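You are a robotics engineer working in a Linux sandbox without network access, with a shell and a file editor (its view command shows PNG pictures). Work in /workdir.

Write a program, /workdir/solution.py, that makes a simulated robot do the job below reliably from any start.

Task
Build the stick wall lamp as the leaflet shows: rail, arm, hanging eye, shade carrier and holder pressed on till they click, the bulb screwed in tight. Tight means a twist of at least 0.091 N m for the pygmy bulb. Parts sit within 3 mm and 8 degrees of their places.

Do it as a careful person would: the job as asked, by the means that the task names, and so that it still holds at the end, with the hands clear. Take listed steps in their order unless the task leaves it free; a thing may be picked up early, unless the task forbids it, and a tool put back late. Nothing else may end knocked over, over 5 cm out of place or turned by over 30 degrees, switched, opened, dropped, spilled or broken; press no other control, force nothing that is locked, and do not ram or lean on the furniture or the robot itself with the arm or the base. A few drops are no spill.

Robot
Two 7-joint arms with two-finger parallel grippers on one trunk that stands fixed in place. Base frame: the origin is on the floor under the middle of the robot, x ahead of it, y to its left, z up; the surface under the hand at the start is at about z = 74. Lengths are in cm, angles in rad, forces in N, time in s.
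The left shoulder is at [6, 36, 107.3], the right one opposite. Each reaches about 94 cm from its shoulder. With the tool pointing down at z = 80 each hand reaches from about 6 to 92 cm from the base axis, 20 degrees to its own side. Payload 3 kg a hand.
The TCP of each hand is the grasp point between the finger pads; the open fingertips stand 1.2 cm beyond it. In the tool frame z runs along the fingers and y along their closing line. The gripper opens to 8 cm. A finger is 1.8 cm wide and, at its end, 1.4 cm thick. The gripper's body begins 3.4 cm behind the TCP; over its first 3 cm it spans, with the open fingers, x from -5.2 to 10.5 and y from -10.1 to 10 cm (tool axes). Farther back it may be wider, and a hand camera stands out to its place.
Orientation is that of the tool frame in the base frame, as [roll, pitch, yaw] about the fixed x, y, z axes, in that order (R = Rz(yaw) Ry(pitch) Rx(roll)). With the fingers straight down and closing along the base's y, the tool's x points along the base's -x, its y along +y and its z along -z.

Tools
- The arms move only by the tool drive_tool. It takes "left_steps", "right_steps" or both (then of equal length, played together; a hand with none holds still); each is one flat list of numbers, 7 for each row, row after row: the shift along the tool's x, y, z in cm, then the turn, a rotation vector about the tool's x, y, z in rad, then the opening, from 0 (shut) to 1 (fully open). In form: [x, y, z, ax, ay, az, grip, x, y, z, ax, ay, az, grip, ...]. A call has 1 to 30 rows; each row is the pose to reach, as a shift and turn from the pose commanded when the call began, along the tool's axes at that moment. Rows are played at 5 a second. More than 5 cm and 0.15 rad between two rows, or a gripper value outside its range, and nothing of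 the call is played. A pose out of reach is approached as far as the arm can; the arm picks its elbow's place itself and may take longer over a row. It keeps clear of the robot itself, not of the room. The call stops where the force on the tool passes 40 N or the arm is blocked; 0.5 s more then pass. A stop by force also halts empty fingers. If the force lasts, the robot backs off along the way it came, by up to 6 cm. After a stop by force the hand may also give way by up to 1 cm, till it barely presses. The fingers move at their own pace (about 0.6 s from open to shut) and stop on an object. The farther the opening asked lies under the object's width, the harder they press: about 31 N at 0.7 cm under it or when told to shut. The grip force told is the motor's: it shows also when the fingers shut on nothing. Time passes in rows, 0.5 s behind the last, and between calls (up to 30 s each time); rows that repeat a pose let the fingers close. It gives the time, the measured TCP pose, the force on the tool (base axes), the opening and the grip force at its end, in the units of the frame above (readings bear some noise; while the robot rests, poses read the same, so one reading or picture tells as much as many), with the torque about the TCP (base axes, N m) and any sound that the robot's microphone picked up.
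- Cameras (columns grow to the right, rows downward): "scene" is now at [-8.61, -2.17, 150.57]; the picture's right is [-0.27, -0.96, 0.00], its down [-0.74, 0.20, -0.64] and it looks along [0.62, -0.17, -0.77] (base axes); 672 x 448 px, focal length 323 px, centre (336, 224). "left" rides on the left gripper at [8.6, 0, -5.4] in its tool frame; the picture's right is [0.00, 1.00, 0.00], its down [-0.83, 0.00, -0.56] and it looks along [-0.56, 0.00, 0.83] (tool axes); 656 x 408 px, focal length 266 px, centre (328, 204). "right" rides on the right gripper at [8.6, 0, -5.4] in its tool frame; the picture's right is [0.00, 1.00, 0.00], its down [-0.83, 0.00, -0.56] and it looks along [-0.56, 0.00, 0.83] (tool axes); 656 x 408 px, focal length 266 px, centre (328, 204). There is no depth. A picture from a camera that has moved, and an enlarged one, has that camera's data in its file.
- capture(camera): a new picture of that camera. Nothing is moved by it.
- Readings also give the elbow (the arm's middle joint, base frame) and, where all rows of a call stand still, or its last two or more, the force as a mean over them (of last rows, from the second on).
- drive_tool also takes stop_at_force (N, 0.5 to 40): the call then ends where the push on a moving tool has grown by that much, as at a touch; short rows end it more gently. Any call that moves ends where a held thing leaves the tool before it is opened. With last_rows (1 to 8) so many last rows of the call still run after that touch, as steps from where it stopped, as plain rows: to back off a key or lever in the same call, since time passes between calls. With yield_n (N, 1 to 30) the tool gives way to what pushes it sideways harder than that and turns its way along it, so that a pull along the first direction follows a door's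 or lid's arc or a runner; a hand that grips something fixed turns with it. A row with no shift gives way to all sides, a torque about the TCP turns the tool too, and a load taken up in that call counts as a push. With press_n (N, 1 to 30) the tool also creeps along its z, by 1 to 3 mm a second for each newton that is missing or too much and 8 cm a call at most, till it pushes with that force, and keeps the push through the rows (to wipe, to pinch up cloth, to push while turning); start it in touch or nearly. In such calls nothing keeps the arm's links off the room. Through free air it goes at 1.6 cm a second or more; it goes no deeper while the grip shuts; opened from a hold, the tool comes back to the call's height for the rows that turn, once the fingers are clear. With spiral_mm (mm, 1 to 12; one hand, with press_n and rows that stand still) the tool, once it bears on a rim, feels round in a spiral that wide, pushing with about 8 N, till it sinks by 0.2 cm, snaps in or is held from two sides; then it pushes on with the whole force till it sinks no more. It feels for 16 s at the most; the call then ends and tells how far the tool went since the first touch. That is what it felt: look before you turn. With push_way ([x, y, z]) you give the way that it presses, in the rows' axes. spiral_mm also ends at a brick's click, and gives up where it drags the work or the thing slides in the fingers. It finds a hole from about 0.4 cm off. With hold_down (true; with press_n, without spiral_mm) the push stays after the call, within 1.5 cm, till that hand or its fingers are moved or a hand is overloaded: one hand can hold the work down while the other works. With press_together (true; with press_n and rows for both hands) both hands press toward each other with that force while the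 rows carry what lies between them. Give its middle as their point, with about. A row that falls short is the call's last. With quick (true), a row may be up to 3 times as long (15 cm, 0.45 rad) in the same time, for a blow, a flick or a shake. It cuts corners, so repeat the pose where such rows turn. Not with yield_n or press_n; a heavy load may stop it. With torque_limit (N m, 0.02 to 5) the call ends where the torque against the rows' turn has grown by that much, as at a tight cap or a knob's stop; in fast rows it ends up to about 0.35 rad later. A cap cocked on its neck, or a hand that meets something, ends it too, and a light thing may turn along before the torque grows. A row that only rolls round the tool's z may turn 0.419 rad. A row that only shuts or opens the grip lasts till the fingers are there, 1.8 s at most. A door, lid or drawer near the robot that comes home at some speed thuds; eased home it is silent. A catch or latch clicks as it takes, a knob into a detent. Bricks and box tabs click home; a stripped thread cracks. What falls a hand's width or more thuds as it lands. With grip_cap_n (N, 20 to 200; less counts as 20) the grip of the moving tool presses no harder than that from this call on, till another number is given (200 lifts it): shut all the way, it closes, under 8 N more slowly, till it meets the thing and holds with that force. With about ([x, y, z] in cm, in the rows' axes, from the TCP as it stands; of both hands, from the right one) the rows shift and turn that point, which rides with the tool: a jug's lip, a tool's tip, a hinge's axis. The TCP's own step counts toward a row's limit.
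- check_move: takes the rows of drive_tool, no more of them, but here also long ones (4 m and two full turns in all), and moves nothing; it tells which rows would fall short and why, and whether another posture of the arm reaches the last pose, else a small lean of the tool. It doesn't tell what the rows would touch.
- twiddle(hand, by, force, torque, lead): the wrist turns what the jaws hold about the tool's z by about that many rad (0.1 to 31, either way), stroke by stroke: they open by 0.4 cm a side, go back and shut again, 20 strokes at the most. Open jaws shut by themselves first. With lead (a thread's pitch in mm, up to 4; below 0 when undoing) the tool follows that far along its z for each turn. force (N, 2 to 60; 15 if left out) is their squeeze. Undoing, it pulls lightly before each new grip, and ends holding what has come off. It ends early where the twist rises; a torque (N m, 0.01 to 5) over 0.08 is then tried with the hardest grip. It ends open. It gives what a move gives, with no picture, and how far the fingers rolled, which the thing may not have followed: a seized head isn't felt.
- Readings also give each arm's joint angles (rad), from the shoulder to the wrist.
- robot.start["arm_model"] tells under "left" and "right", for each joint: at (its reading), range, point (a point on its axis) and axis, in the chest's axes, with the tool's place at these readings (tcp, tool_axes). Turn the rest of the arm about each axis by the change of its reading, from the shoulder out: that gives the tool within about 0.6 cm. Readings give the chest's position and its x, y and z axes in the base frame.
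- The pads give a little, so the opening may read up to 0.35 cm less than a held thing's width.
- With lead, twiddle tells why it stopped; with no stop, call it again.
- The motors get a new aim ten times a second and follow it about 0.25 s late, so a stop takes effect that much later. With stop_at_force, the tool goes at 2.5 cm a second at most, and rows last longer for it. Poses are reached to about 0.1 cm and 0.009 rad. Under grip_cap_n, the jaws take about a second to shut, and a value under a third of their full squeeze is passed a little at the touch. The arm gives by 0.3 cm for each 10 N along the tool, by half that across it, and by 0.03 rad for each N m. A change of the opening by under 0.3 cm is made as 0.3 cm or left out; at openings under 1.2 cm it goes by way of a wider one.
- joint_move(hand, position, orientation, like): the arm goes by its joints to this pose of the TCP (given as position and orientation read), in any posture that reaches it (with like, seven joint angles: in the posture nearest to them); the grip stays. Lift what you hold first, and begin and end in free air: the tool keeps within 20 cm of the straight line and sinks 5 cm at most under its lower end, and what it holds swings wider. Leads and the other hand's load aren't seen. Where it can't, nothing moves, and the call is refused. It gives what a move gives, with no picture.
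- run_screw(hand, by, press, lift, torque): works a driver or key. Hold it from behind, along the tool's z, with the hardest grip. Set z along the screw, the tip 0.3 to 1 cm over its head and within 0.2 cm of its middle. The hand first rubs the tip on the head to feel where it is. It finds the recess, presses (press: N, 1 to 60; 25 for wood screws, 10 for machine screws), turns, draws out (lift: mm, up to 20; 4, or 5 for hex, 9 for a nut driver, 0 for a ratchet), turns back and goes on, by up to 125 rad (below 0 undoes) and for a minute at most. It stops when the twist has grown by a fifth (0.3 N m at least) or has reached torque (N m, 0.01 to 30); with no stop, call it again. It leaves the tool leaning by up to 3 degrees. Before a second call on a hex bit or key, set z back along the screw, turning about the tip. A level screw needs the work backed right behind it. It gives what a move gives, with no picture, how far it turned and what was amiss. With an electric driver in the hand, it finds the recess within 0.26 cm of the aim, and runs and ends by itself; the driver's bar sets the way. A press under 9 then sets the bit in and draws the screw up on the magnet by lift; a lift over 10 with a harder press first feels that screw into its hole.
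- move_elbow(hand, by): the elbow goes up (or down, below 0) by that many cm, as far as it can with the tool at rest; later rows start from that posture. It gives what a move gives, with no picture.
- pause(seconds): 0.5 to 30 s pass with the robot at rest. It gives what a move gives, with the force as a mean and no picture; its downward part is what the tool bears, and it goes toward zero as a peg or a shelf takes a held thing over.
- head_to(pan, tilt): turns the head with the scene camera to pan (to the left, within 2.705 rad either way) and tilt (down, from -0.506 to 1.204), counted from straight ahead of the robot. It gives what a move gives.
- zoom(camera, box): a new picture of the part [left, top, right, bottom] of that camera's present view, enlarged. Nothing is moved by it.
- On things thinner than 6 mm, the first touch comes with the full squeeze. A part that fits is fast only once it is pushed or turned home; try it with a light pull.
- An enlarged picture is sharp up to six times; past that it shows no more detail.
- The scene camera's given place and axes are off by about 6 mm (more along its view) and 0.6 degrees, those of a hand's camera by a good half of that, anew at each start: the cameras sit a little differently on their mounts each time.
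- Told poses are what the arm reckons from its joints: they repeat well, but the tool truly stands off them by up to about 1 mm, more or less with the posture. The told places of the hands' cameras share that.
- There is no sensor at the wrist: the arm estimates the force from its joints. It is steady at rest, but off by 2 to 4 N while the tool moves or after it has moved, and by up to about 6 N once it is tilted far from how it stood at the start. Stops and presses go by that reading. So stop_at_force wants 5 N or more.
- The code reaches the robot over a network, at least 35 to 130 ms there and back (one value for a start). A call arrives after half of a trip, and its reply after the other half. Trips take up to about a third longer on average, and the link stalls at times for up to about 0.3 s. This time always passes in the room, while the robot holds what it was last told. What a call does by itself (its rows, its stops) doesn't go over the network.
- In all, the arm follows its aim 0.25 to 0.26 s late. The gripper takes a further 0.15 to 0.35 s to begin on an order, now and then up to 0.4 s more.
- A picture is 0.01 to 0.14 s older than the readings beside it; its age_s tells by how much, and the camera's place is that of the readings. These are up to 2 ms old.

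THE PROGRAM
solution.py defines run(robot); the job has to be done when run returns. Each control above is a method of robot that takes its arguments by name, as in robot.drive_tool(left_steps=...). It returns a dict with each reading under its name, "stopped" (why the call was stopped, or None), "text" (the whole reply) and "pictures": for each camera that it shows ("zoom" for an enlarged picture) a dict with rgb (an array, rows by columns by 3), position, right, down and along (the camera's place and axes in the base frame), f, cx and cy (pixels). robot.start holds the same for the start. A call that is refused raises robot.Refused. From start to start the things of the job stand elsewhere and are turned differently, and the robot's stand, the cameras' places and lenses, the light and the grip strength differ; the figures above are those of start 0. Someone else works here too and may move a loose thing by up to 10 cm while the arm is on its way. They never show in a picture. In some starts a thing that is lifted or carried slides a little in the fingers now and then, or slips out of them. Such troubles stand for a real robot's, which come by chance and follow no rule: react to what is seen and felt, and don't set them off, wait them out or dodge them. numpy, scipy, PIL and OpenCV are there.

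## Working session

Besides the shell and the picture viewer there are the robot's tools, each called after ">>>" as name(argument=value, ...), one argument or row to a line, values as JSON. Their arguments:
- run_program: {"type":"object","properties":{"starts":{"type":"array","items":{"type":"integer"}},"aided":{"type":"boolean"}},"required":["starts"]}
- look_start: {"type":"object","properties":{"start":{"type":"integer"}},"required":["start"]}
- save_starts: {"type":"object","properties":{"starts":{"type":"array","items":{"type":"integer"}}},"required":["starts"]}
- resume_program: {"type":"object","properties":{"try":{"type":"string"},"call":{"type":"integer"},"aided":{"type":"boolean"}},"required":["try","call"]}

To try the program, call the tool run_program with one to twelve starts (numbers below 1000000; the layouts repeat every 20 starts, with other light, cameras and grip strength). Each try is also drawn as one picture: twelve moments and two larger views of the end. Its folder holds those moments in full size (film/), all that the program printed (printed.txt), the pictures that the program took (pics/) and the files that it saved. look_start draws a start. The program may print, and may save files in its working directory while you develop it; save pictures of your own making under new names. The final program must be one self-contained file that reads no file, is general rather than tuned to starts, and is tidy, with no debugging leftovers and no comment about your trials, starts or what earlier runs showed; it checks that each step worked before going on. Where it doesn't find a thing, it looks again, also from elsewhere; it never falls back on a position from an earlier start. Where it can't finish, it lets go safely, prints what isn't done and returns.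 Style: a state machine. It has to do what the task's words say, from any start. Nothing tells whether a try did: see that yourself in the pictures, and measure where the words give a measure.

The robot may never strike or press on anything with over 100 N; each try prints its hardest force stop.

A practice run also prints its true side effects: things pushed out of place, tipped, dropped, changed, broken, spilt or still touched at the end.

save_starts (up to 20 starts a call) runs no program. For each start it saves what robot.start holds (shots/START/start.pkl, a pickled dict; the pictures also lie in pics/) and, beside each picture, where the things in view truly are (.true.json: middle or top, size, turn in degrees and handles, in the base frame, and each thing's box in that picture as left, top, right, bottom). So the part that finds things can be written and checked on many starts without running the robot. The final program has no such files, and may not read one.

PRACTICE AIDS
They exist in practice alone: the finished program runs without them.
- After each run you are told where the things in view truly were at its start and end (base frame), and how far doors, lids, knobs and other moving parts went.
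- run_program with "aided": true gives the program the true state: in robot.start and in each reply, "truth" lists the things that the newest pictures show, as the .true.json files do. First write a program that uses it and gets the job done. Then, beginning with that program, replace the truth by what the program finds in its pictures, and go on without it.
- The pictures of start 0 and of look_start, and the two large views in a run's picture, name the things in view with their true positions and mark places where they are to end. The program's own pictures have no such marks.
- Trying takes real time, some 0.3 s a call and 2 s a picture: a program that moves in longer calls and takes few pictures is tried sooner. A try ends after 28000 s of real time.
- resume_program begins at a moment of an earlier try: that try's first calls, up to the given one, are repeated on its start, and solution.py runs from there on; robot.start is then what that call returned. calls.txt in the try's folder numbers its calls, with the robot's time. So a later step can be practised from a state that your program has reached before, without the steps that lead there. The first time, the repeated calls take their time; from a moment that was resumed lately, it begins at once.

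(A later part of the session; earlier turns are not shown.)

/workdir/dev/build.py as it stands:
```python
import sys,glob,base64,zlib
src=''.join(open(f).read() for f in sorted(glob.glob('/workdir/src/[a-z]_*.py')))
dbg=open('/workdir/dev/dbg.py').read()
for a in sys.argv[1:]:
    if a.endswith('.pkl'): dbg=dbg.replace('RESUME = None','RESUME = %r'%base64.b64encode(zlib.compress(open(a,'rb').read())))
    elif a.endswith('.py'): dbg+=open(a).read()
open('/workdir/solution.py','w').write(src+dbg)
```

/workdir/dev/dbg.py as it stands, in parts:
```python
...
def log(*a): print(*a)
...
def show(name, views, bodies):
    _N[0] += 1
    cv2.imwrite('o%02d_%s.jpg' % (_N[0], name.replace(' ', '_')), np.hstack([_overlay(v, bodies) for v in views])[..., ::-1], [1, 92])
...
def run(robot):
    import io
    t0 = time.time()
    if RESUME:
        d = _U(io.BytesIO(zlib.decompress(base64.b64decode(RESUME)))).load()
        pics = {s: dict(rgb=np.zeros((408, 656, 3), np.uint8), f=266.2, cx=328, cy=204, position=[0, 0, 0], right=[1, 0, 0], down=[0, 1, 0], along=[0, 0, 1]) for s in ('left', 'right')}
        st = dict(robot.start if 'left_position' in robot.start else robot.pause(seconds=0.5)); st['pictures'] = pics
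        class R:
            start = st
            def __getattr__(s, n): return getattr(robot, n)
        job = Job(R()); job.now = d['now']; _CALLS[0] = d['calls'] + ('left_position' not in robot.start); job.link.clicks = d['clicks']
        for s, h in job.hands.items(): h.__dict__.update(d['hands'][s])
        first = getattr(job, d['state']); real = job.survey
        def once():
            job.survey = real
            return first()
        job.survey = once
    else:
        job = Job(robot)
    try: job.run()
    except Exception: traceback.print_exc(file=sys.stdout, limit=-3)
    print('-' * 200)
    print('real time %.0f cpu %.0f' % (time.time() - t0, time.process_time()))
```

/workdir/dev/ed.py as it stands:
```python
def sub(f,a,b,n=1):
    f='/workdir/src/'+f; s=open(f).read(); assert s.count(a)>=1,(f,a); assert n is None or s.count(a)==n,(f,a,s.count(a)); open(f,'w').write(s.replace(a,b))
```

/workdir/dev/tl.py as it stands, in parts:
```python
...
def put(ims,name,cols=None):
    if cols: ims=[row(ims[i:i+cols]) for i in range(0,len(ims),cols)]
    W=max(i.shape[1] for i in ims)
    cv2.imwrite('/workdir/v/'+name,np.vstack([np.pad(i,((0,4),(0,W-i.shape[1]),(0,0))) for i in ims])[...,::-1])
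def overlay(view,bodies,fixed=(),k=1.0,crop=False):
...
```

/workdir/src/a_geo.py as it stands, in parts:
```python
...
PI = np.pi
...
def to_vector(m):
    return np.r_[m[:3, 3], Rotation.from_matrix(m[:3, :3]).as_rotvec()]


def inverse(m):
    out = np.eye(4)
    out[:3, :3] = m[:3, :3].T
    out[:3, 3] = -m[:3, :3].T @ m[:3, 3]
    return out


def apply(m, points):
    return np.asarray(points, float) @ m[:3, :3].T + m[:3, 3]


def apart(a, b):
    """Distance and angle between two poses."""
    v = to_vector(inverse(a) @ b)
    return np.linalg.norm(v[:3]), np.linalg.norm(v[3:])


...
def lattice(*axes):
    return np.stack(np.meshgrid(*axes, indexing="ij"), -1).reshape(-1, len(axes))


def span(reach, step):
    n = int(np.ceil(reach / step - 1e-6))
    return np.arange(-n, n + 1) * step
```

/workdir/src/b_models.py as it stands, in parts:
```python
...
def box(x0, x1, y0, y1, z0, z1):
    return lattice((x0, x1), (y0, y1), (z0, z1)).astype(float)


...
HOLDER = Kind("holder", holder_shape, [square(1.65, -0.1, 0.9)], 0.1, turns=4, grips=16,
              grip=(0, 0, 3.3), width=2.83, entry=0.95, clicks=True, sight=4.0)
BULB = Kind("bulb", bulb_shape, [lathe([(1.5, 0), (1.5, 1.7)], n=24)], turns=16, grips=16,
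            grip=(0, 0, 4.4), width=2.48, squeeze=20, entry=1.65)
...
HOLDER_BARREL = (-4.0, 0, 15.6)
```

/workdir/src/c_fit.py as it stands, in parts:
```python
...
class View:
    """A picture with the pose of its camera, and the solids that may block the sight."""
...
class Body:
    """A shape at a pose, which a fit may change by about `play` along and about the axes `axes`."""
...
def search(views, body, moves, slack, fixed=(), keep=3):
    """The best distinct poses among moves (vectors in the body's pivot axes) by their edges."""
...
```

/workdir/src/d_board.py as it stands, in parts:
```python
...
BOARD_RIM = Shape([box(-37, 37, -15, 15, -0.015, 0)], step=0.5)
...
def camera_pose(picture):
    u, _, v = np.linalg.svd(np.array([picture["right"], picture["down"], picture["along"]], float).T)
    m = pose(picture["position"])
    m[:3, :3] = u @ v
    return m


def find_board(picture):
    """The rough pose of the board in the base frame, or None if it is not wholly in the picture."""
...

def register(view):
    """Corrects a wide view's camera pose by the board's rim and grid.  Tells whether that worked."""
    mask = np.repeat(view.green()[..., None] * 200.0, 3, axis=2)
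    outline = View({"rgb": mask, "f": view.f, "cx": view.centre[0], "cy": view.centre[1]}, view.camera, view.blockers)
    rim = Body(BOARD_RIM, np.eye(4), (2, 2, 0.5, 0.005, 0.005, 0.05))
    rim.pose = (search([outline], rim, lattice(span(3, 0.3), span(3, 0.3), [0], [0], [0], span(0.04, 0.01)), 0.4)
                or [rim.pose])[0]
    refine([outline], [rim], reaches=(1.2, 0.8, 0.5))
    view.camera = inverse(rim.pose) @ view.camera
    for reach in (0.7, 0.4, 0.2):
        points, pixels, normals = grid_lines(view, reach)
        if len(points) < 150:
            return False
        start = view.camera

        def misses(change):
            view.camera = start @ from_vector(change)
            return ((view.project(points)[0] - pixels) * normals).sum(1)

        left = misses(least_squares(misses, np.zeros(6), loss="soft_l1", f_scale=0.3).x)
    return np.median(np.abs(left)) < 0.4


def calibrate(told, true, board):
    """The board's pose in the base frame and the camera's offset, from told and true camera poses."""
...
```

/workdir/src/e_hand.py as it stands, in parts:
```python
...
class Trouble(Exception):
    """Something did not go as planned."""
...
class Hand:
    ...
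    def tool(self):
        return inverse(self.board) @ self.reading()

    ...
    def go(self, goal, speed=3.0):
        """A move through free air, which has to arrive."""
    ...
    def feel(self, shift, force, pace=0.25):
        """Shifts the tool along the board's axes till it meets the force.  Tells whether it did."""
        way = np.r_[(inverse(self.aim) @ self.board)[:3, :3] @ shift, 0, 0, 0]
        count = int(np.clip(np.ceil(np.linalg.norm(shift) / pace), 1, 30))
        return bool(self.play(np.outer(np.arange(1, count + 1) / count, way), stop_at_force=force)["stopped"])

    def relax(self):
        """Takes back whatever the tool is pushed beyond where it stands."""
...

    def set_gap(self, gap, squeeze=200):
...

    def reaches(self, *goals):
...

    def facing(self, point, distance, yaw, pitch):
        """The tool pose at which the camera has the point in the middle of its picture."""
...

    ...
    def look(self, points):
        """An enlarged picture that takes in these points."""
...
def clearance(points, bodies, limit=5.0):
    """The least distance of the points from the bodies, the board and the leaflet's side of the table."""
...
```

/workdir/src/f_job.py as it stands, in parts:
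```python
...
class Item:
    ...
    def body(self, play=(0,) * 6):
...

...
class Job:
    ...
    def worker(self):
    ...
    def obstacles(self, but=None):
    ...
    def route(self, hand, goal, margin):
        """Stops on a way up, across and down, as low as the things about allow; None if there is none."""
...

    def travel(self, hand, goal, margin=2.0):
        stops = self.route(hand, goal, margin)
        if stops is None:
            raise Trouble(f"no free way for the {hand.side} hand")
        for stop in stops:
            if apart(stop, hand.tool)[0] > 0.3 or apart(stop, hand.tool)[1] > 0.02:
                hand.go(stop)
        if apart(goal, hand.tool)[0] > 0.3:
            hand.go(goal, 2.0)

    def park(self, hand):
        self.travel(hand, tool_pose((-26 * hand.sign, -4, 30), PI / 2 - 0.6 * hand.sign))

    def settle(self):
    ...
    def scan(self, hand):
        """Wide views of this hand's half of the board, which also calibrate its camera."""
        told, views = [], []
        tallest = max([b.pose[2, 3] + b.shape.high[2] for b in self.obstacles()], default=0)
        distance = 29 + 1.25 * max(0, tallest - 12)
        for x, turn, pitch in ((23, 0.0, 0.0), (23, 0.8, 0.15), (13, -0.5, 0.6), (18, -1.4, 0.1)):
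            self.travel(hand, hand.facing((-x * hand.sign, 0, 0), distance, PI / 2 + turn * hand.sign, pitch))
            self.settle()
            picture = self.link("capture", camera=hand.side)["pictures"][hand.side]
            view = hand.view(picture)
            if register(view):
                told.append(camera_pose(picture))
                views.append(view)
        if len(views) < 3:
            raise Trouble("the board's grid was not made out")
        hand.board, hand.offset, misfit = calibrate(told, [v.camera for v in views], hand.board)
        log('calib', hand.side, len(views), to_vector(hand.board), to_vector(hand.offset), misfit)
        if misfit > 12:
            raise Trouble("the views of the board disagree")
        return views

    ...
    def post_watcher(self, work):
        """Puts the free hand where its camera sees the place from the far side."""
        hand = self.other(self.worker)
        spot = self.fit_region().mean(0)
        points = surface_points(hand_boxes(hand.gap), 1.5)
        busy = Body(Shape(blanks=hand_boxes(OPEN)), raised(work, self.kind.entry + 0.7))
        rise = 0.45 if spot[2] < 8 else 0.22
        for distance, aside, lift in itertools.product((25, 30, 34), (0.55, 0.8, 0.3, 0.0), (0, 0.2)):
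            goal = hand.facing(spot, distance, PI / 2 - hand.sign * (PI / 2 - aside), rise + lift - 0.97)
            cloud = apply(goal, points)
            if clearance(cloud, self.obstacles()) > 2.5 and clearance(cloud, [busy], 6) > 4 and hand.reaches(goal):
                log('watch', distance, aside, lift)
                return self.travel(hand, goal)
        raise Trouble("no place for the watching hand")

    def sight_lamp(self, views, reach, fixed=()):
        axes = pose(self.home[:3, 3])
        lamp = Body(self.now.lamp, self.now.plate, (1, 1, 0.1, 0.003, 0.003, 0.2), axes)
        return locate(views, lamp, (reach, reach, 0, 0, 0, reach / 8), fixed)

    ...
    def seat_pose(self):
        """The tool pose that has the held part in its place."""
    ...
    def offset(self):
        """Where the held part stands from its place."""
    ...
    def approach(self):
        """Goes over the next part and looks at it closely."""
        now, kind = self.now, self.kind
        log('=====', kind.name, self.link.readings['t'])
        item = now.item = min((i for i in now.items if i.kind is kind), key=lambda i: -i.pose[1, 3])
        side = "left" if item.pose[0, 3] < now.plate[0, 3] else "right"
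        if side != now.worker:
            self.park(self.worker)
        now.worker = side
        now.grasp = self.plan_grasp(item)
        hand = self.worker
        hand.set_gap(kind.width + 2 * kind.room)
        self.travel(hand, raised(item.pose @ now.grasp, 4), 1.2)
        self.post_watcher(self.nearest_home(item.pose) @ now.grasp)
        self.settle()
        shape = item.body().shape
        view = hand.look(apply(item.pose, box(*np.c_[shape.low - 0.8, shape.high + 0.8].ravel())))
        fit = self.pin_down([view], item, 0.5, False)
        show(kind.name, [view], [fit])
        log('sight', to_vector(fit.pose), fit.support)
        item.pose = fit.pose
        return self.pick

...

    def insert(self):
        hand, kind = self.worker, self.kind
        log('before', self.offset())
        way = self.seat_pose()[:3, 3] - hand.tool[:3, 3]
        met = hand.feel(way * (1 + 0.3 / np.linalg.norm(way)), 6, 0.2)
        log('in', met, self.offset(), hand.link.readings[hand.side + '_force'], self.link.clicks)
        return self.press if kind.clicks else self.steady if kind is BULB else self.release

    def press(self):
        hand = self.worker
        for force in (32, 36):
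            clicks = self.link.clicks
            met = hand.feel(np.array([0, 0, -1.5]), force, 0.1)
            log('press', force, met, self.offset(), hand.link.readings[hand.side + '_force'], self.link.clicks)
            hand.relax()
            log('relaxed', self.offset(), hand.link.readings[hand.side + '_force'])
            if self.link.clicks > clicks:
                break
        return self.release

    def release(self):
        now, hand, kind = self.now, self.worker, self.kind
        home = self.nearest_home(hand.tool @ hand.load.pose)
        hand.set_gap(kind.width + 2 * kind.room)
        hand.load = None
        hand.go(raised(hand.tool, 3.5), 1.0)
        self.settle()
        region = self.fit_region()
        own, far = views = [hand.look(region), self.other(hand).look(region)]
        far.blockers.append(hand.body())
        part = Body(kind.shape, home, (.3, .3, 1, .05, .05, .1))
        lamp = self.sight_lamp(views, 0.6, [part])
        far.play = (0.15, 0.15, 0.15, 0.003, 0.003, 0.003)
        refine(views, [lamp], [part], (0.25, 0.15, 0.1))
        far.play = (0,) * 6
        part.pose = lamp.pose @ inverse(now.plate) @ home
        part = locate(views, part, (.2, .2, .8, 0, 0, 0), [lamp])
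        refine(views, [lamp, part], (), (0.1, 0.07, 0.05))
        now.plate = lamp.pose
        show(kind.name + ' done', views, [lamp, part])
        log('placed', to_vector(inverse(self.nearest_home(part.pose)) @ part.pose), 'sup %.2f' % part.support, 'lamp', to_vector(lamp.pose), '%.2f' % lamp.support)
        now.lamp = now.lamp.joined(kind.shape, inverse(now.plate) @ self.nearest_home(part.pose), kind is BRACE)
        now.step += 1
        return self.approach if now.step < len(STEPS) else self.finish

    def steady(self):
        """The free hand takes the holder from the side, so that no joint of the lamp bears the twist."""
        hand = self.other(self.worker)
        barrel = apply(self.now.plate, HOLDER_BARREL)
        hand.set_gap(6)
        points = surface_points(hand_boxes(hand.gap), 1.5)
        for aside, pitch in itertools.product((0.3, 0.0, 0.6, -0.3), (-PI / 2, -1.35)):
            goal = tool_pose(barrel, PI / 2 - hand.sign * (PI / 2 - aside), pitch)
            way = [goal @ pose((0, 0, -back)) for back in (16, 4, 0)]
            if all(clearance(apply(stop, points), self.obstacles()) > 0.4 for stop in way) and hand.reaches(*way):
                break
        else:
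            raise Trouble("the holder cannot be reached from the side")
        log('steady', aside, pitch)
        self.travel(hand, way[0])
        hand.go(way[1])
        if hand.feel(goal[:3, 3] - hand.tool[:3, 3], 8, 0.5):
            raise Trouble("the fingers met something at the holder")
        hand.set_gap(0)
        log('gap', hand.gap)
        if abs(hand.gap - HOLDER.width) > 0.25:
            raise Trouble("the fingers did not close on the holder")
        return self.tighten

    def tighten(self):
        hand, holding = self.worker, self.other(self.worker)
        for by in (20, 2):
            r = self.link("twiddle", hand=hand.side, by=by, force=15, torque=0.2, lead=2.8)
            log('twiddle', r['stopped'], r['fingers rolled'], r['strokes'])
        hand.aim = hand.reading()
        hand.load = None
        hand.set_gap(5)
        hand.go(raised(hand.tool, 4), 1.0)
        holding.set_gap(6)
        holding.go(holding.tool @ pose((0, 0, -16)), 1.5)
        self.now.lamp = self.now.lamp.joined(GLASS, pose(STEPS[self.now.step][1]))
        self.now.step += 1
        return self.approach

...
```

```bash
cd /workdir && sed -i "s/print('-' \* 200)/print('-' * 1600)/" dev/dbg.py; grep -v '^ *$' runs/026_start3/printed.txt | cut -c1-200 | sed -n '/===== rail/,/===== holder/p' | grep -v '^off\|^before\|^watch'; for s in 4 5 6; do echo S$s; grep -h 'CHANGE\|calib\|check\|^press\|^in ' runs/026_start$s/printed.txt | cut -c1-150; done
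```

```text
===== rail 50.0
grasp left room 1.6 swing 0.971043135467041 tilt 0.3000000000000005
sight [-20.58   -8.495   0.816   0.      0.     -0.001] 0.8560309456913278
gap 0.92 at [-0.011 -0.034  0.065  0.004 -0.001  0.006]
measure: slid [ 0.     0.026 -0.029  0.     0.001  0.001] sup 0.82/31 lamp [-0.019  1.965 -0.016 -0.001 -0.    -0.   ] sup 0.75/112
in True [-0.034  0.083  0.139  0.003  0.     0.001] [0.5, 0.5, 0.5] 0
   heard snap
press 32 False [ 0.013  0.072 -0.021  0.008 -0.004 -0.002] [-7.6, 7.3, 29.1] 1
relaxed [ 0.013  0.03  -0.011  0.006 -0.002 -0.   ] [1.2, 0.9, 2.7]
placed [0.002 0.002 0.012 0.002 0.001 0.   ] sup 0.78 lamp [-0.037  1.585 -0.017 -0.001  0.001  0.009] 0.75
===== brace 98.8
grasp left room 1.6 swing 0.9707393805914517 tilt 0.1499999999999988
sight [-18.479   7.506   0.035   0.      0.      0.002] 0.7070759548157137
gap 0.34 at [-0.036 -0.011 -0.034  0.002  0.003 -0.   ]
measure: slid [ 0.069  0.065  0.096 -0.     0.001  0.001] sup 0.79/55 lamp [ 0.013  1.609 -0.006  0.    -0.002  0.009] sup 0.75/194
in True [ 0.008  0.011 -0.064 -0.002  0.003  0.002] [1.7, 1.0, 0.5] 1
placed [ 0.008  0.005 -0.047 -0.004  0.001  0.002] sup 0.80 lamp [ 0.031  1.572 -0.005 -0.    -0.003  0.01 ] 0.76
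===== brace 125.8
grasp left room 1.6 swing 0.972669288301736 tilt 0.0
sight [-18.509   0.518   0.04    0.      0.      0.004] 0.7211469526437864
gap 0.34 at [ 0.088  0.028  0.022  0.002 -0.006  0.   ]
measure: slid [ 0.018  0.043  0.023  0.     0.003 -0.   ] sup 0.75/55 lamp [ 0.019  1.598  0.039  0.    -0.002  0.011] sup 0.75/146
in False [ 0.052 -0.021 -0.027 -0.001  0.002  0.001] [0.4, 0.8, 3.0] 1
placed [ 0.019  0.001 -0.045 -0.001  0.002  0.001] sup 0.77 lamp [ 0.041  1.551  0.044  0.    -0.002  0.012] 0.78
===== arm 150.0
grasp left room 1.6 swing 0.9634441762384465 tilt 0.0
sight [-29.011   6.023  -0.01    0.      0.     -0.006] 0.7852063482470318
gap 1.81 at [-0.017  0.015 -0.02  -0.002 -0.002  0.001]
measure: slid [-0.05  -0.039 -0.158 -0.     0.008 -0.   ] sup 0.76/61 lamp [ 0.02   1.554  0.094  0.    -0.002  0.013] sup 0.75/125
in True [ 0.016  0.048  5.71  -0.001  0.005  0.001] [0.5, 1.2, 0.4] 1
press 32 False [ 0.003  0.027  4.23  -0.001  0.005  0.001] [0.9, 1.1, 0.9] 1
relaxed [ 0.003  0.027  4.23  -0.001  0.005  0.001] [0.9, 1.1, 0.9]
press 36 False [ 0.008  0.036  2.72  -0.001  0.005  0.001] [0.2, 0.9, -0.2] 1
relaxed [ 0.008  0.036  2.72  -0.001  0.005  0.001] [0.2, 0.9, -0.2]
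placed [-0.026 -0.032  0.136 -0.004 -0.002 -0.022] sup 0.73 lamp [0.043 1.553 0.004 0.002 0.002 0.014] 0.77
===== hanging eye 186.0
grasp left room 1.6 swing 0.9669895747692658 tilt 0.3000000000000005
sight [-30.014  -4.467   0.015   0.      0.      0.008] 0.8090912713126555
gap 1.11 at [ 0.041 -0.065 -0.026 -0.001  0.     0.   ]
measure: slid [ 0.106  0.04  -0.089  0.    -0.004  0.   ] sup 0.81/19 lamp [-0.039  1.575  0.025  0.    -0.001  0.011] sup 0.79/99
in True [-0.018 -0.017  0.848  0.003 -0.002  0.002] [0.3, -1.0, 1.5] 1
   heard snap
press 32 False [ 0.001  0.027  0.048  0.006 -0.004  0.002] [-3.9, 2.7, 17.5] 2
relaxed [ 0.007  0.034  0.057  0.003 -0.002  0.003] [-0.2, -0.3, 1.7]
placed [-0.033 -0.017  0.036  0.007  0.021 -0.006] sup 0.79 lamp [ 0.003  1.567  0.05  -0.001 -0.003  0.01 ] 0.80
===== shade carrier 219.5
grasp right room 0.9556102558318011 swing 0.9717709973017987 tilt 0.1499999999999988
sight [19.008 -7.488  0.005  0.     0.    -0.   ] 0.8098166095441123
gap 5.71 at [-0.044 -0.029 -0.073  0.004  0.004  0.003]
measure: slid [-0.024  0.027  0.012  0.004  0.002  0.001] sup 0.82/98 lamp [ 0.154  1.612  0.102  0.    -0.005  0.012] sup 0.74/85
in True [-0.091  0.061  0.931 -0.001 -0.001  0.003] [-0.2, -1.3, 4.2] 2
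   heard snap
press 32 False [-0.207  0.159  0.261  0.006  0.003  0.002] [-1.1, -0.2, 19.5] 3
relaxed [-0.129  0.083  0.291  0.006  0.001  0.001] [-0.1, 0.8, 3.9]
placed [-0.029 -0.013  0.255  0.006  0.006  0.002] sup 0.73 lamp [ 0.018  1.7    0.094 -0.001 -0.004  0.01 ] 0.69
===== holder 262.7
S4
calib left 4 [54.174 -0.444 75.892 -0.001  0.002 -1.604] [-0.006 -0.302 -0.1   -0.008  0.002  0.002] 1.261062963678
calib right 4 [54.183 -0.49  75.925 -0.    -0.001 -1.605] [ 0.186 -0.243 -0.398 -0.002  0.001  0.002] 0.9943354098216324
in True [ 0.001  0.047  0.122  0.001  0.001 -0.   ] [-0.7, 0.2, 0.2] 0
press 32 False [ 0.037  0.05  -0.027  0.009 -0.003 -0.   ] [-9.2, 5.4, 27.8] 1
in True [-0.053 -0.014 -0.02   0.     0.002  0.002] [0.3, 0.8, 1.9] 1
in True [ 0.021 -0.013 -0.032 -0.004  0.001 -0.003] [-0.1, -0.5, 1.8] 1
in True [ 0.031 -0.005  0.127 -0.002  0.002  0.003] [-0.5, 0.7, 1.4] 1
press 32 False [ 0.164  0.198 -0.043 -0.    -0.     0.002] [-5.7, 3.8, 30.3] 2
in True [-0.024  0.039  0.168 -0.001  0.002 -0.001] [0.3, 0.2, 0.9] 2
press 32 True [ 0.005  0.08  -0.052 -0.001  0.002 -0.001] [-0.1, 0.2, 1.1] 3
in True [ 0.049  0.018  0.918  0.005 -0.001 -0.002] [1.1, 0.5, 1.1] 3
press 32 False [ 0.095  0.137  0.368  0.009 -0.006 -0.001] [-1.9, -1.3, 18.9] 3
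press 36 False [ 0.195  0.239 -0.011  0.008 -0.008 -0.001] [-2.4, -5.0, 20.6] 4
in True [ 0.013  0.022  0.682 -0.006 -0.001  0.005] [0.8, 0.4, 1.2] 4
press 32 False [-0.102  0.139  0.042  0.004  0.005  0.005] [-0.3, -0.8, 15.1] 5
in False [ 0.016 -0.042 -0.056 -0.004 -0.004 -0.002] [0.7, -0.7, 3.3] 5
   CHANGE call 256 triangle brace [58.3, 5.4, 79.7] -93.0 8 was [55.1, 5.4, 79.7] -92.0 0
in True [ 0.076 -0.024  0.041 -0.005 -0.002 -0.005] [1.3, -2.2, 1.6] 5
S5
calib left 4 [54.954 -8.666 75.966 -0.001  0.    -1.622] [ 0.041  0.303  0.115  0.002 -0.004 -0.003] 0.7666138456113794
calib right 4 [54.768 -8.679 75.904 -0.004  0.001 -1.625] [ 0.003  0.055 -0.588  0.002 -0.001  0.003] 1.4694536752303835
in True [ 0.001  0.012  0.137  0.001 -0.002  0.   ] [-0.1, -2.1, 2.9] 0
press 32 False [ 0.045  0.053 -0.012  0.007 -0.006  0.001] [-7.8, 4.0, 30.1] 1
in True [-0.065 -0.032 -0.011 -0.002  0.002 -0.   ] [-0.6, -2.3, 1.8] 1
in True [ 0.026  0.013 -0.049 -0.004  0.002  0.007] [0.5, -0.8, 2.4] 1
in True [-0.008  0.057  0.17  -0.002 -0.002 -0.004] [0.8, -1.3, 2.1] 1
press 32 False [-0.081 -0.087  0.01  -0.002 -0.002 -0.004] [-2.3, 0.9, 28.8] 2
in True [ 0.015 -0.016  0.785 -0.003 -0.005  0.002] [1.9, -2.1, 0.8] 2
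press 32 False [ 0.036  0.031 -0.015 -0.    -0.006  0.002] [-2.2, 1.0, 18.7] 3
in True [-0.015 -0.049  0.716 -0.001 -0.002  0.002] [0.4, -0.3, -1.1] 3
press 32 False [-0.092 -0.181 -0.003 -0.005  0.004  0.004] [-1.8, 2.4, 14.8] 4
S6
calib left 4 [ 44.422 -12.506  75.901  -0.001  -0.     -1.581] [-0.728 -0.087  0.297 -0.    -0.004 -0.005] 1.820686849458486
calib right 4 [ 44.387 -12.592  75.947  -0.002  -0.001  -1.581] [ 0.108 -0.129 -0.151  0.008  0.007  0.005] 1.3421821272706778
in True [-0.018  0.085  0.133  0.002  0.002  0.002] [0.5, -0.2, 1.9] 0
press 32 False [ 0.03   0.093 -0.087  0.007 -0.003  0.002] [-5.0, 6.4, 29.0] 1
in True [ 0.033  0.016 -0.022 -0.003 -0.003 -0.004] [-0.3, -0.8, 0.5] 1
in True [ 0.01  -0.008 -0.011  0.002  0.002 -0.   ] [-0.7, -0.6, 1.0] 1
in True [ 0.001 -0.005  0.134 -0.     0.001  0.004] [0.8, 0.7, 0.7] 1
press 32 False [ 0.198  0.145 -0.005  0.006 -0.004  0.004] [-2.2, 2.3, 25.3] 2
in True [ 0.035 -0.021  0.144 -0.001  0.003 -0.001] [1.1, -0.5, 3.1] 2
press 32 True [ 0.088  0.092 -0.015  0.001  0.001  0.001] [0.3, -0.5, 3.7] 3
in True [-0.038 -0.07   0.992 -0.001  0.003  0.001] [1.2, 0.3, 2.1] 3
press 32 False [-0.077 -0.107 -0.158 -0.001  0.004  0.001] [-0.6, 1.0, 11.7] 4
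in True [ 0.033 -0.008  0.693  0.002  0.003 -0.002] [1.0, 0.7, 1.7] 4
press 32 False [ 0.093 -0.154  0.003 -0.003  0.001 -0.002] [-0.7, -1.1, 18.8] 5
in False [-0.004  0.007 -0.057 -0.002 -0.003 -0.008] [1.0, -0.8, 4.1] 5
   CHANGE call 257 triangle brace [48.4, -6.7, 79.7] -90.0 8 was [45.3, -6.7, 79.7] -90.0 0
   CHANGE call 262 slatted back plate [47.1, -12.4, 76.6] -91.0 0 was [46.4, -12.6, 76.6] -91.0 0
   CHANGE call 262 triangle brace [45.5, -6.4, 79.7] -91.0 8 was [48.4, -6.7, 79.7] -90.0 8
   CHANGE call 262 notched rail [47.1, -11.1, 77.0] -91.0 0 was [46.5, -11.3, 77.1] -91.0 0
   CHANGE call 262 forked arm [47.1, -8.4, 82.5] -90.0 0 was [46.5, -8.6, 82.6] -90.0 1
   CHANGE call 262 hanging eye [47.2, -1.4, 77.1] -90.0 0 was [46.5, -1.7, 77.2] -90.0 1
   CHANGE call 262 shade carrier [47.1, -8.4, 88.5] -90.0 0 was [46.6, -8.6, 88.5] -90.0 1
   check row 1 (row 1: joint 6 at its end (1 is at the shoulder); short by 5.2 cm and 0.611 rad; another posture of the arm reaches the last pose)
   check row 1 (row 1: joint 6 at its end (1 is at the shoulder); short by 7.3 cm and 0.75 rad; another posture of the arm reaches the last pose)
   check row 1 (row 1: joint 6 at its end (1 is at the shoulder); short by 8.4 cm and 0.785 rad; another posture of the arm reaches the last pose)
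in True [-0.053  0.04   0.011  0.004  0.004 -0.002] [0.0, 1.5, 1.7] 5
```

```bash
cd /workdir && ls runs/026_start4/st_2[4-7]* runs/026_start6/st_2[4-7]*; sed -n '250,264p' runs/026_start4/calls.txt; sed -n '252,266p' runs/026_start6/calls.txt; ls runs/026_start4/film runs/026_start6/film
```

```text
runs/026_start4/st_241_7_carry.pkl
runs/026_start4/st_244_7_align.pkl
runs/026_start4/st_248_7_insert.pkl
runs/026_start4/st_249_7_steady.pkl
runs/026_start4/st_256_7_tighten.pkl
runs/026_start4/st_262_8_approach.pkl
runs/026_start4/st_271_8_pick.pkl
runs/026_start4/st_275_8_carry.pkl
runs/026_start4/st_277_8_align.pkl
runs/026_start6/st_242_7_carry.pkl
runs/026_start6/st_245_7_align.pkl
runs/026_start6/st_249_7_insert.pkl
runs/026_start6/st_250_7_steady.pkl
runs/026_start6/st_257_7_tighten.pkl
runs/026_start6/st_264_8_approach.pkl
runs/026_start6/st_276_8_pick.pkl
250 364.4 s drive_tool
251 364.6 s check_move
252 367.4 s drive_tool
253 369.2 s drive_tool
254 371.1 s drive_tool
255 373.3 s drive_tool
256 375.4 s drive_tool
257 433.3 s twiddle
258 446.5 s twiddle
259 447.9 s drive_tool
260 449.6 s drive_tool
261 451.0 s drive_tool
262 454.1 s drive_tool
263 454.6 s check_move
264 456.1 s drive_tool
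252 348.8 s check_move
253 351.6 s drive_tool
254 353.4 s drive_tool
255 355.2 s drive_tool
256 357.5 s drive_tool
257 358.9 s drive_tool
258 413.7 s twiddle
259 426.1 s twiddle
260 427.3 s drive_tool
261 428.9 s drive_tool
262 430.2 s drive_tool
263 433.2 s drive_tool
264 434.2 s drive_tool
265 434.7 s check_move
266 435.9 s drive_tool
runs/026_start4/film:
00_0s.png
01_19s.png
02_42s.png
03_75s.png
04_101s.png
05_126s.png
06_157s.png
07_203s.png
08_251s.png
09_315s.png
10_433s.png
11_510s.png

runs/026_start6/film:
00_0s.png
01_19s.png
02_42s.png
03_74s.png
04_100s.png
05_124s.png
06_154s.png
07_197s.png
08_249s.png
09_307s.png
10_414s.png
11_488s.png
```

```bash
cd /workdir && ls runs/026_start1/pics | head -40; cat runs/026_start1/pics/*right.json | head -c 600; cat > dev/t16.py <<'E'
exec(open('/workdir/dev/tl.py').read())
import json
from PIL import Image
def load(f):
    d=json.load(open(f[:-4]+'.json')); d['rgb']=np.array(Image.open(f).convert('RGB')); return d
run=sys.argv[1]
sc=sorted(glob.glob(run+'/pics/*scene.png'))[-1]
B=find_board(load(sc)); print(to_vector(B))
ims=[]
for f in sorted(glob.glob(run+'/pics/*_right.png')+glob.glob(run+'/pics/*_left.png')):
    if '000_' in f: continue
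    p=load(f); c=inverse(B)@camera_pose(p)
    v=View(p,c); ok=register(v); print(f[-14:],ok,to_vector(v.camera@inverse(c)))
    ims.append(overlay(v,[Body(BOARD_RIM,np.eye(4))],k=0.6))
put(ims,'a.png',4)
E
python3 dev/t16.py runs/026_start1
```

```text
000_left.json
000_left.png
000_right.json
000_right.png
000_scene.json
000_scene.png
001_scene.json
001_scene.png
008_left.json
008_left.png
013_left.json
013_left.png
017_left.json
017_left.png
022_left.json
022_left.png
030_right.json
030_right.png
035_right.json
035_right.png
039_right.json
039_right.png
044_right.json
044_right.png
{"position": [48.57, -16.12, 112.82], "right": [-0.001, 1.0, 0.0014], "down": [0.8255, -0.0, 0.5644], "along": [0.5644, 0.0018, -0.8255], "f": 266.2, "cx": 328.0, "cy": 204.0, "age_s": 0.035}{"position": [33.02, -27.79, 99.89], "right": [0.0151, 0.9999, 0.0001], "down": [0.826, -0.0126, 0.5635], "along": [0.5634, -0.0084, -0.8261], "f": 266.2, "cx": 328.0, "cy": 204.0, "age_s": 0.029}{"position": [40.7, -18.83, 102.06], "right": [0.7261, 0.6875, -0.0016], "down": [0.6192, -0.6529, 0.4362], "along": [0.2989, -0.3178, -0.8998], "f": 266.2, "cx": 328.0, "cy": 204.0, "age_s": 0.048}{"position": [4[49.687 -4.963 75.9   -0.    -0.    -1.584]
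s/008_left.png True [-1.932 -0.058 -0.292  0.002 -0.     0.01 ]
s/013_left.png True [-1.98  -0.336 -0.346 -0.001  0.001  0.009]
s/017_left.png True [-1.931 -0.214 -0.349  0.003 -0.001  0.008]
s/022_left.png True [-1.59  -0.075 -0.215  0.003 -0.003  0.009]
/030_right.png True [-1.639 -0.573  0.17  -0.001 -0.004  0.008]
/035_right.png True [-1.748 -0.481  0.2   -0.003 -0.005  0.008]
/039_right.png True [-1.679 -0.331  0.317  0.001 -0.003  0.009]
/044_right.png True [ 0.473 -0.343  0.278  0.001 -0.     0.007]
```

```bash
cd /workdir && cat > /tmp/p.py <<'E'
import sys,re; sys.path.insert(0,'/workdir/dev')
from ed import sub
def rep(f,a,b,new):
    f='/workdir/src/'+f; s=open(f).read(); i=s.index(a); j=s.index(b,i+1); open(f,'w').write(s[:i]+new+s[j:])
sub('d_board.py','def register(view):','def register(view, rough):')
sub('d_board.py','''    rim.pose = (search([outline], rim, lattice(span(3, 0.3), span(3, 0.3), [0], [0], [0], span(0.04, 0.01)), 0.4)
                or [rim.pose])[0]
''','''    if rough:
        moves = lattice(span(3.6, 0.3), span(3, 0.3), [0], [0], [0], span(0.04, 0.01))
        rim.pose = (search([outline], rim, moves, 0.4) or [rim.pose])[0]
''')
rep('f_job.py','    def travel(self','    def park(self','''    def follow(self, hand, stops, goal):
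        for stop in stops:
            if apart(stop, hand.tool)[0] > 0.3 or apart(stop, hand.tool)[1] > 0.02:
                hand.go(stop)
        if apart(goal, hand.tool)[0] > 0.3:
            hand.go(goal, 2.0)

    def travel(self, hand, goal, margin=2.0):
        stops = self.route(hand, goal, margin)
        if stops is None:
            raise Trouble(f"no free way for the {hand.side} hand")
        self.follow(hand, stops, goal)

    def travel_to_any(self, hand, goals, margin=2.0):
        """Goes to the first of the goals that can be reached.  Tells whether there was one."""
        for goal in goals:
            stops = self.route(hand, goal, margin)
            if stops is not None and hand.reaches(*stops, goal):
                self.follow(hand, stops, goal)
                return True
        return False

''')
rep('f_job.py','        for x, turn, pitch in ((23','        log(\'calib','''        for x, turn, pitch in ((23, 0.0, 0.0), (23, 0.8, 0.15), (13, -0.5, 0.6), (18, -1.4, 0.1)):
            goals = (hand.facing((-x * hand.sign, 0, 0), distance, PI / 2 + turn * share * hand.sign, pitch - less)
                     for less, share in ((0, 1), (0.2, 1), (0.2, 0.7), (0.4, 1), (0.4, 0.7), (-0.2, 1), (-0.2, 0.7)))
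            if not self.travel_to_any(hand, goals):
                continue
            self.settle()
            picture = self.link("capture", camera=hand.side)["pictures"][hand.side]
            view = hand.view(picture)
            if register(view, rough=not views):
                told.append(camera_pose(picture))
                views.append(view)
                hand.board, hand.offset, misfit = calibrate(told, [v.camera for v in views], hand.board)
        if len(views) < 3:
            raise Trouble("the board's grid was not made out")
''')
rep('f_job.py','        for distance, aside, lift in itertools.product((25','    def sight_lamp','''        goals = (hand.facing(spot, distance, PI / 2 - hand.sign * (PI / 2 - aside), rise + lift - 0.97)
                 for distance, aside, lift in itertools.product((25, 30, 34), (0.55, 0.3, 0.8, 0.0), (0, 0.2)))
        free = (goal for goal in goals if clearance(apply(goal, points), self.obstacles()) > 2.5
                and clearance(apply(goal, points), [busy], 6) > 4)
        if not self.travel_to_any(hand, free):
            raise Trouble("no place for the watching hand")

''')
rep('f_job.py','    def insert(self','    def release(self','''    def insert(self):
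        """Lowers the part till it is in its place or something stops it twice at the same height."""
        hand, kind = self.worker, self.kind
        log('before', self.offset())
        height = np.inf
        while height - self.offset()[2] > 0.08 and self.offset()[2] > (0.2 if kind.clicks else 0.06):
            height = self.offset()[2]
            way = self.seat_pose()[:3, 3] - hand.tool[:3, 3]
            met = hand.feel(way * (1 + 0.2 / np.linalg.norm(way)), 6, 0.2)
            log('in', met, self.offset(), hand.link.readings[hand.side + '_force'], self.link.clicks)
        return self.press if kind.clicks else self.steady if kind is BULB else self.release

    def press(self):
        """Pushes in short strokes till the part is down and has clicked."""
        hand = self.worker
        clicks, start, rest = self.link.clicks, hand.tool, hand.push
        depth = self.offset()[2] + 0.45
        for _ in range(8):
            error = self.seat_pose()[:3, 3] - hand.tool[:3, 3]
            met = hand.feel(np.r_[0.7 * error[:2], -depth], min(36 - hand.push + rest, 30), 0.1)
            log('press', met, self.offset(), hand.link.readings[hand.side + '_force'], self.link.clicks)
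            if met or hand.push > 33 or self.link.clicks > clicks and self.offset()[2] < 0.2:
                break
            depth = 0.25
        hand.relax()
        log('relaxed', self.offset(), hand.link.readings[hand.side + '_force'])
        return self.release

''')
sub('f_job.py','''        hand.set_gap(kind.width + 2 * kind.room)
        hand.load = None
''','''        hand.set_gap(kind.width + 0.8)
        hand.load = None
''')
sub('f_job.py','''        hand.go(way[1])
        if hand.feel(goal[:3, 3] - hand.tool[:3, 3], 8, 0.5):
            raise Trouble("the fingers met something at the holder")
        hand.set_gap(0)
''','''        hand.go(way[1])
        self.settle()
        view = hand.look(apply(self.now.plate, box(-8, 0, -4, 4, 7, 18)))
        view.blockers.append(self.worker.body())
        lamp = self.sight_lamp([view], 0.3)
        shift = apply(lamp.pose, HOLDER_BARREL) - barrel
        log('shift', shift, lamp.support)
        show('steady', [view], [lamp])
        if lamp.support > 0.45:
            goal[:3, 3] += goal[:3, 1] * (goal[:3, 1] @ shift)
        if hand.feel(goal[:3, 3] - hand.tool[:3, 3], 8, 0.5):
            raise Trouble("the fingers met something at the holder")
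        hand.set_gap(HOLDER.width + 0.7)
        hand.set_gap(0, 20)
''')
sub('f_job.py','''        holding.set_gap(6)
''','''        log('hold', holding.link.readings[holding.side + '_force'], to_vector(inverse(self.now.plate) @ holding.tool))
        met = holding.feel(np.array([0, 0, -0.25]), 5, 0.05)
        log('hold', met, holding.link.readings[holding.side + '_force'], to_vector(inverse(self.now.plate) @ holding.tool))
        holding.set_gap(HOLDER.width + 0.5, 20)
        holding.set_gap(6)
''')
E
python3 /tmp/p.py; python3 dev/build.py
```

```text
(no output)
```

>>> run_program(
  starts=[1,2,3,4,6,7,8,9,10,11,12,13],
  aided=true,
)

```text
start 1: the program ran to its end; ended at 123 s after 87 calls; force stops 0; side effects: none; picture: runs/027_start1/film.png
truly, at the start (base frame, cm): slatted back plate middle [51.9, -6.7, 76.6], turned -91.0 degrees; triangle brace middle [50.8, 11.8, 79.1], turned -91.0 degrees; triangle brace middle [57.8, 11.7, 79.1], turned -91.0 degrees; drum shade middle [54.8, -36.3, 81.6], turned -91.0 degrees; notched rail middle [41.8, 14.0, 77.2], turned -91.0 degrees; forked arm middle [56.5, 22.2, 81.8], turned -91.0 degrees; hanging eye middle [46.1, 24.6, 76.5], turned -91.0 degrees; shade carrier middle [42.0, -25.5, 77.2], turned -91.0 degrees; ribbed bulb holder middle [54.0, -25.8, 78.1], turned -91.0 degrees; pygmy bulb middle [41.8, -36.0, 79.1], turned -91.0 degrees; stick wall lamp leaflet middle [80.4, -11.6, 87.3], turned -99.0 degrees; green craft board middle [49.9, -6.7, 76.1], turned -91.0 degrees
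truly, at the end (base frame, cm): slatted back plate middle [51.7, -6.7, 76.6], turned -91.0 degrees; triangle brace middle [50.8, 11.8, 79.1], turned -91.0 degrees; triangle brace middle [56.8, 9.1, 79.1], turned -89.0 degrees; drum shade middle [54.8, -36.3, 81.6], turned -91.0 degrees; notched rail middle [51.7, -5.4, 77.0], turned -91.0 degrees; forked arm middle [56.5, 22.2, 81.8], turned -91.0 degrees; hanging eye middle [46.1, 24.6, 76.5], turned -91.0 degrees; shade carrier middle [42.0, -25.5, 77.2], turned -91.0 degrees; ribbed bulb holder middle [54.0, -25.8, 78.1], turned -91.0 degrees; pygmy bulb middle [41.8, -36.0, 79.1], turned -91.0 degrees; green craft board middle [49.9, -6.7, 76.1], turned -91.0 degrees; stick wall lamp leaflet middle [80.4, -11.6, 87.3], turned -99.0 degrees
 lamp [ 0.035  1.781  0.002 -0.001 -0.002  0.007] 0.73
===== brace 105.6
grasp left room 1.6 swing 0.9705609994533049 tilt 0.1499999999999988
sight [-18.48    7.521   0.039   0.      0.      0.002] 0.8095685876017761
gap 0.33 at [ 0.039 -0.022  0.022  0.001 -0.004  0.001]
   stopped stopped in row 4 (left hand): the held thing left the tool; the commanded pose is now the measured one
Traceback (most recent call last):
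  File "solution.py", line 937, in follow
    hand.go(stop)
    ~~~~~~~^^^^^^
  File "solution.py", line 1357, in _go
    try: return _go0(self, goal, *a, **k)
                ~~~~^^^^^^^^^^^^^^^^^^^^^
  File "solution.py", line 782, in go
    raise Trouble(f"the {self.side} hand was stopped: {stopped}")
<run_path>.Trouble: the left hand was stopped: stopped in row 4 (left hand): the held thing left the tool; the commanded pose is now the measured one
----------------------------------------------------------------------------------------------------------------------------------------------------------------------------------------------------------------------------------------------------------------------------------------------------------------------------------------------------------------------------------------------------------------------------------------------------------------------------------------------------------------------------------------------------------------------------------------------------------------------------------------------------------------------------------------------------------------------------------------------------------------------------------------------------------------------------------------------------------------------------------------------------------------------------------------------------------------------------------------------------------------------------------------------------------------------------------------------------------------------------------------------------------------------------------------------------------------------------------------------------------------------------------------------------------------------------------------------------------------------------------------------------------------------------------------------------------------------------------------------------------------------------------------------------------------------------------------------------------------------------------------------------------------
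real time 148 cpu 18

start 2: the program ran to its end; ended at 488 s after 315 calls; force stops 0; side effects: none; picture: runs/027_start2/film.png
truly, at the start (base frame, cm): slatted back plate middle [61.8, -15.0, 76.6], turned -93.0 degrees; triangle brace middle [61.4, 3.5, 79.1], turned -93.0 degrees; triangle brace middle [68.4, 3.1, 79.1], turned -93.0 degrees; drum shade middle [63.5, -44.7, 81.6], turned -93.0 degrees; notched rail middle [52.5, 6.1, 77.2], turned -93.0 degrees; forked arm middle [67.5, 13.7, 81.8], turned -93.0 degrees; hanging eye middle [57.2, 16.5, 76.5], turned -93.0 degrees; shade carrier middle [51.1, -33.4, 77.2], turned -93.0 degrees; ribbed bulb holder middle [63.1, -34.1, 78.1], turned -93.0 degrees; pygmy bulb middle [50.5, -43.9, 79.1], turned -93.0 degrees; green craft board middle [59.8, -14.9, 76.1], turned -93.0 degrees
truly, at the end (base frame, cm): slatted back plate middle [61.5, -15.0, 76.6], turned -103.0 degrees; triangle brace middle [61.7, -8.9, 79.7], turned -103.0 degrees; triangle brace middle [64.0, -9.4, 79.7], turned -103.0 degrees; drum shade middle [62.4, -11.1, 94.5], turned -103.0 degrees; notched rail middle [61.8, -13.7, 77.0], turned -103.0 degrees; forked arm middle [62.4, -11.1, 82.5], turned -102.0 degrees; hanging eye middle [63.9, -4.2, 77.1], turned -102.0 degrees; shade carrier middle [62.4, -11.1, 88.5], turned -102.0 degrees; ribbed bulb holder middle [62.4, -11.1, 91.1], turned -101.0 degrees; green craft board middle [59.8, -14.9, 76.1], turned -93.0 degrees
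  1.557  0.242]
hold True [-1.3, -0.5, -1.6] [-3.981  0.031 15.597 -0.243  1.557  0.242]
===== shade 435.5
grasp right room 1.6 swing 0.9411067876004768 tilt 0.0
sight [29.501  5.504 -0.001  0.     0.    -0.001] 0.6579860678419945
gap 5.62 at [ 0.01  -0.018  0.081  0.001 -0.001  0.001]
measure: slid [-0.018 -0.05  -0.059  0.001  0.005 -0.001] sup 0.69/217 lamp [ 0.004  1.8    0.04  -0.001 -0.004 -0.156] sup 0.58/160
off [ 0.287 -0.154 10.313  0.002 -0.001  0.156]
measure: slid [ 0.027  0.     0.046 -0.001 -0.005  0.001] sup 0.80/165 lamp [-0.011  1.812 -0.007 -0.001 -0.003 -0.157] sup 0.69/117
off [ 0.051  0.071  1.97  -0.     0.002  0.001]
before [-0.073  0.074  1.291 -0.     0.002  0.001]
in True [0.024 0.003 0.001 0.001 0.002 0.001] [0.8, 1.8, 0.7] 5
placed [ 0.021 -0.019  0.007  0.001  0.004 -0.007] sup 0.79 lamp [-0.018  1.785  0.002 -0.001 -0.001 -0.158] 0.68
----------------------------------------------------------------------------------------------------------------------------------------------------------------------------------------------------------------------------------------------------------------------------------------------------------------------------------------------------------------------------------------------------------------------------------------------------------------------------------------------------------------------------------------------------------------------------------------------------------------------------------------------------------------------------------------------------------------------------------------------------------------------------------------------------------------------------------------------------------------------------------------------------------------------------------------------------------------------------------------------------------------------------------------------------------------------------------------------------------------------------------------------------------------------------------------------------------------------------------------------------------------------------------------------------------------------------------------------------------------------------------------------------------------------------------------------------------------------------------------------------------------------------------------------------------------------------------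------------------------------------------------------------------------------
real time 600 cpu 38

start 3: the program ran to its end; ended at 293 s after 225 calls; force stops 0; side effects: none; picture: runs/027_start3/film.png
truly, at the start (base frame, cm): slatted back plate middle [51.6, -8.2, 76.6], turned -94.0 degrees; triangle brace middle [51.4, 10.4, 79.1], turned -94.0 degrees; triangle brace middle [58.3, 9.9, 79.1], turned -94.0 degrees; drum shade middle [53.2, -37.9, 81.6], turned -94.0 degrees; notched rail middle [42.5, 12.9, 77.2], turned -94.0 degrees; forked arm middle [57.5, 20.5, 81.8], turned -94.0 degrees; hanging eye middle [47.2, 23.4, 76.5], turned -94.0 degrees; shade carrier middle [40.9, -26.5, 77.2], turned -94.0 degrees; ribbed bulb holder middle [52.9, -27.3, 78.1], turned -94.0 degrees; pygmy bulb middle [40.2, -37.0, 79.1], turned -94.0 degrees; green craft board middle [49.6, -8.1, 76.1], turned -94.0 degrees; stick wall lamp leaflet middle [82.9, -1.1, 87.3], turned -77.0 degrees
truly, at the end (base frame, cm): slatted back plate middle [52.1, -8.4, 76.6], turned -94.0 degrees; triangle brace middle [51.3, -2.4, 79.7], turned -94.0 degrees; triangle brace middle [54.1, -2.5, 79.7], turned -94.0 degrees; drum shade middle [53.2, -37.9, 81.6], turned -94.0 degrees; notched rail middle [52.2, -7.1, 77.0], turned -94.0 degrees; forked arm middle [52.4, -4.4, 82.5], turned -94.0 degrees; hanging eye middle [52.9, 2.6, 77.1], turned -94.0 degrees; shade carrier middle [52.4, -4.3, 88.5], turned -94.0 degrees; ribbed bulb holder middle [56.1, -16.5, 78.0], turned -90.0 degrees; pygmy bulb middle [40.2, -37.0, 79.1], turned -94.0 degrees; green craft board middle [49.6, -8.1, 76.1], turned -94.0 degrees; stick wall lamp leaflet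 middle [82.9, -1.1, 87.3], turned -77.0 degrees
0.73 lamp [ 0.17   2.465  0.041  0.001 -0.004 -0.008] 0.72
===== holder 270.4
grasp right room 1.6 swing 0.18560025531501 tilt 0.0
sight [19.01   4.497  0.125  0.     0.     1.571] 0.8215076893851406
gap 2.92 at [ 0.072 -0.077 -0.019 -0.002 -0.     0.001]
   heard thud
   stopped stopped in row 6 (right hand): the held thing left the tool; the commanded pose is now the measured one
Traceback (most recent call last):
  File "solution.py", line 937, in follow
    hand.go(stop)
    ~~~~~~~^^^^^^
  File "solution.py", line 1357, in _go
    try: return _go0(self, goal, *a, **k)
                ~~~~^^^^^^^^^^^^^^^^^^^^^
  File "solution.py", line 782, in go
    raise Trouble(f"the {self.side} hand was stopped: {stopped}")
<run_path>.Trouble: the right hand was stopped: stopped in row 6 (right hand): the held thing left the tool; the commanded pose is now the measured one
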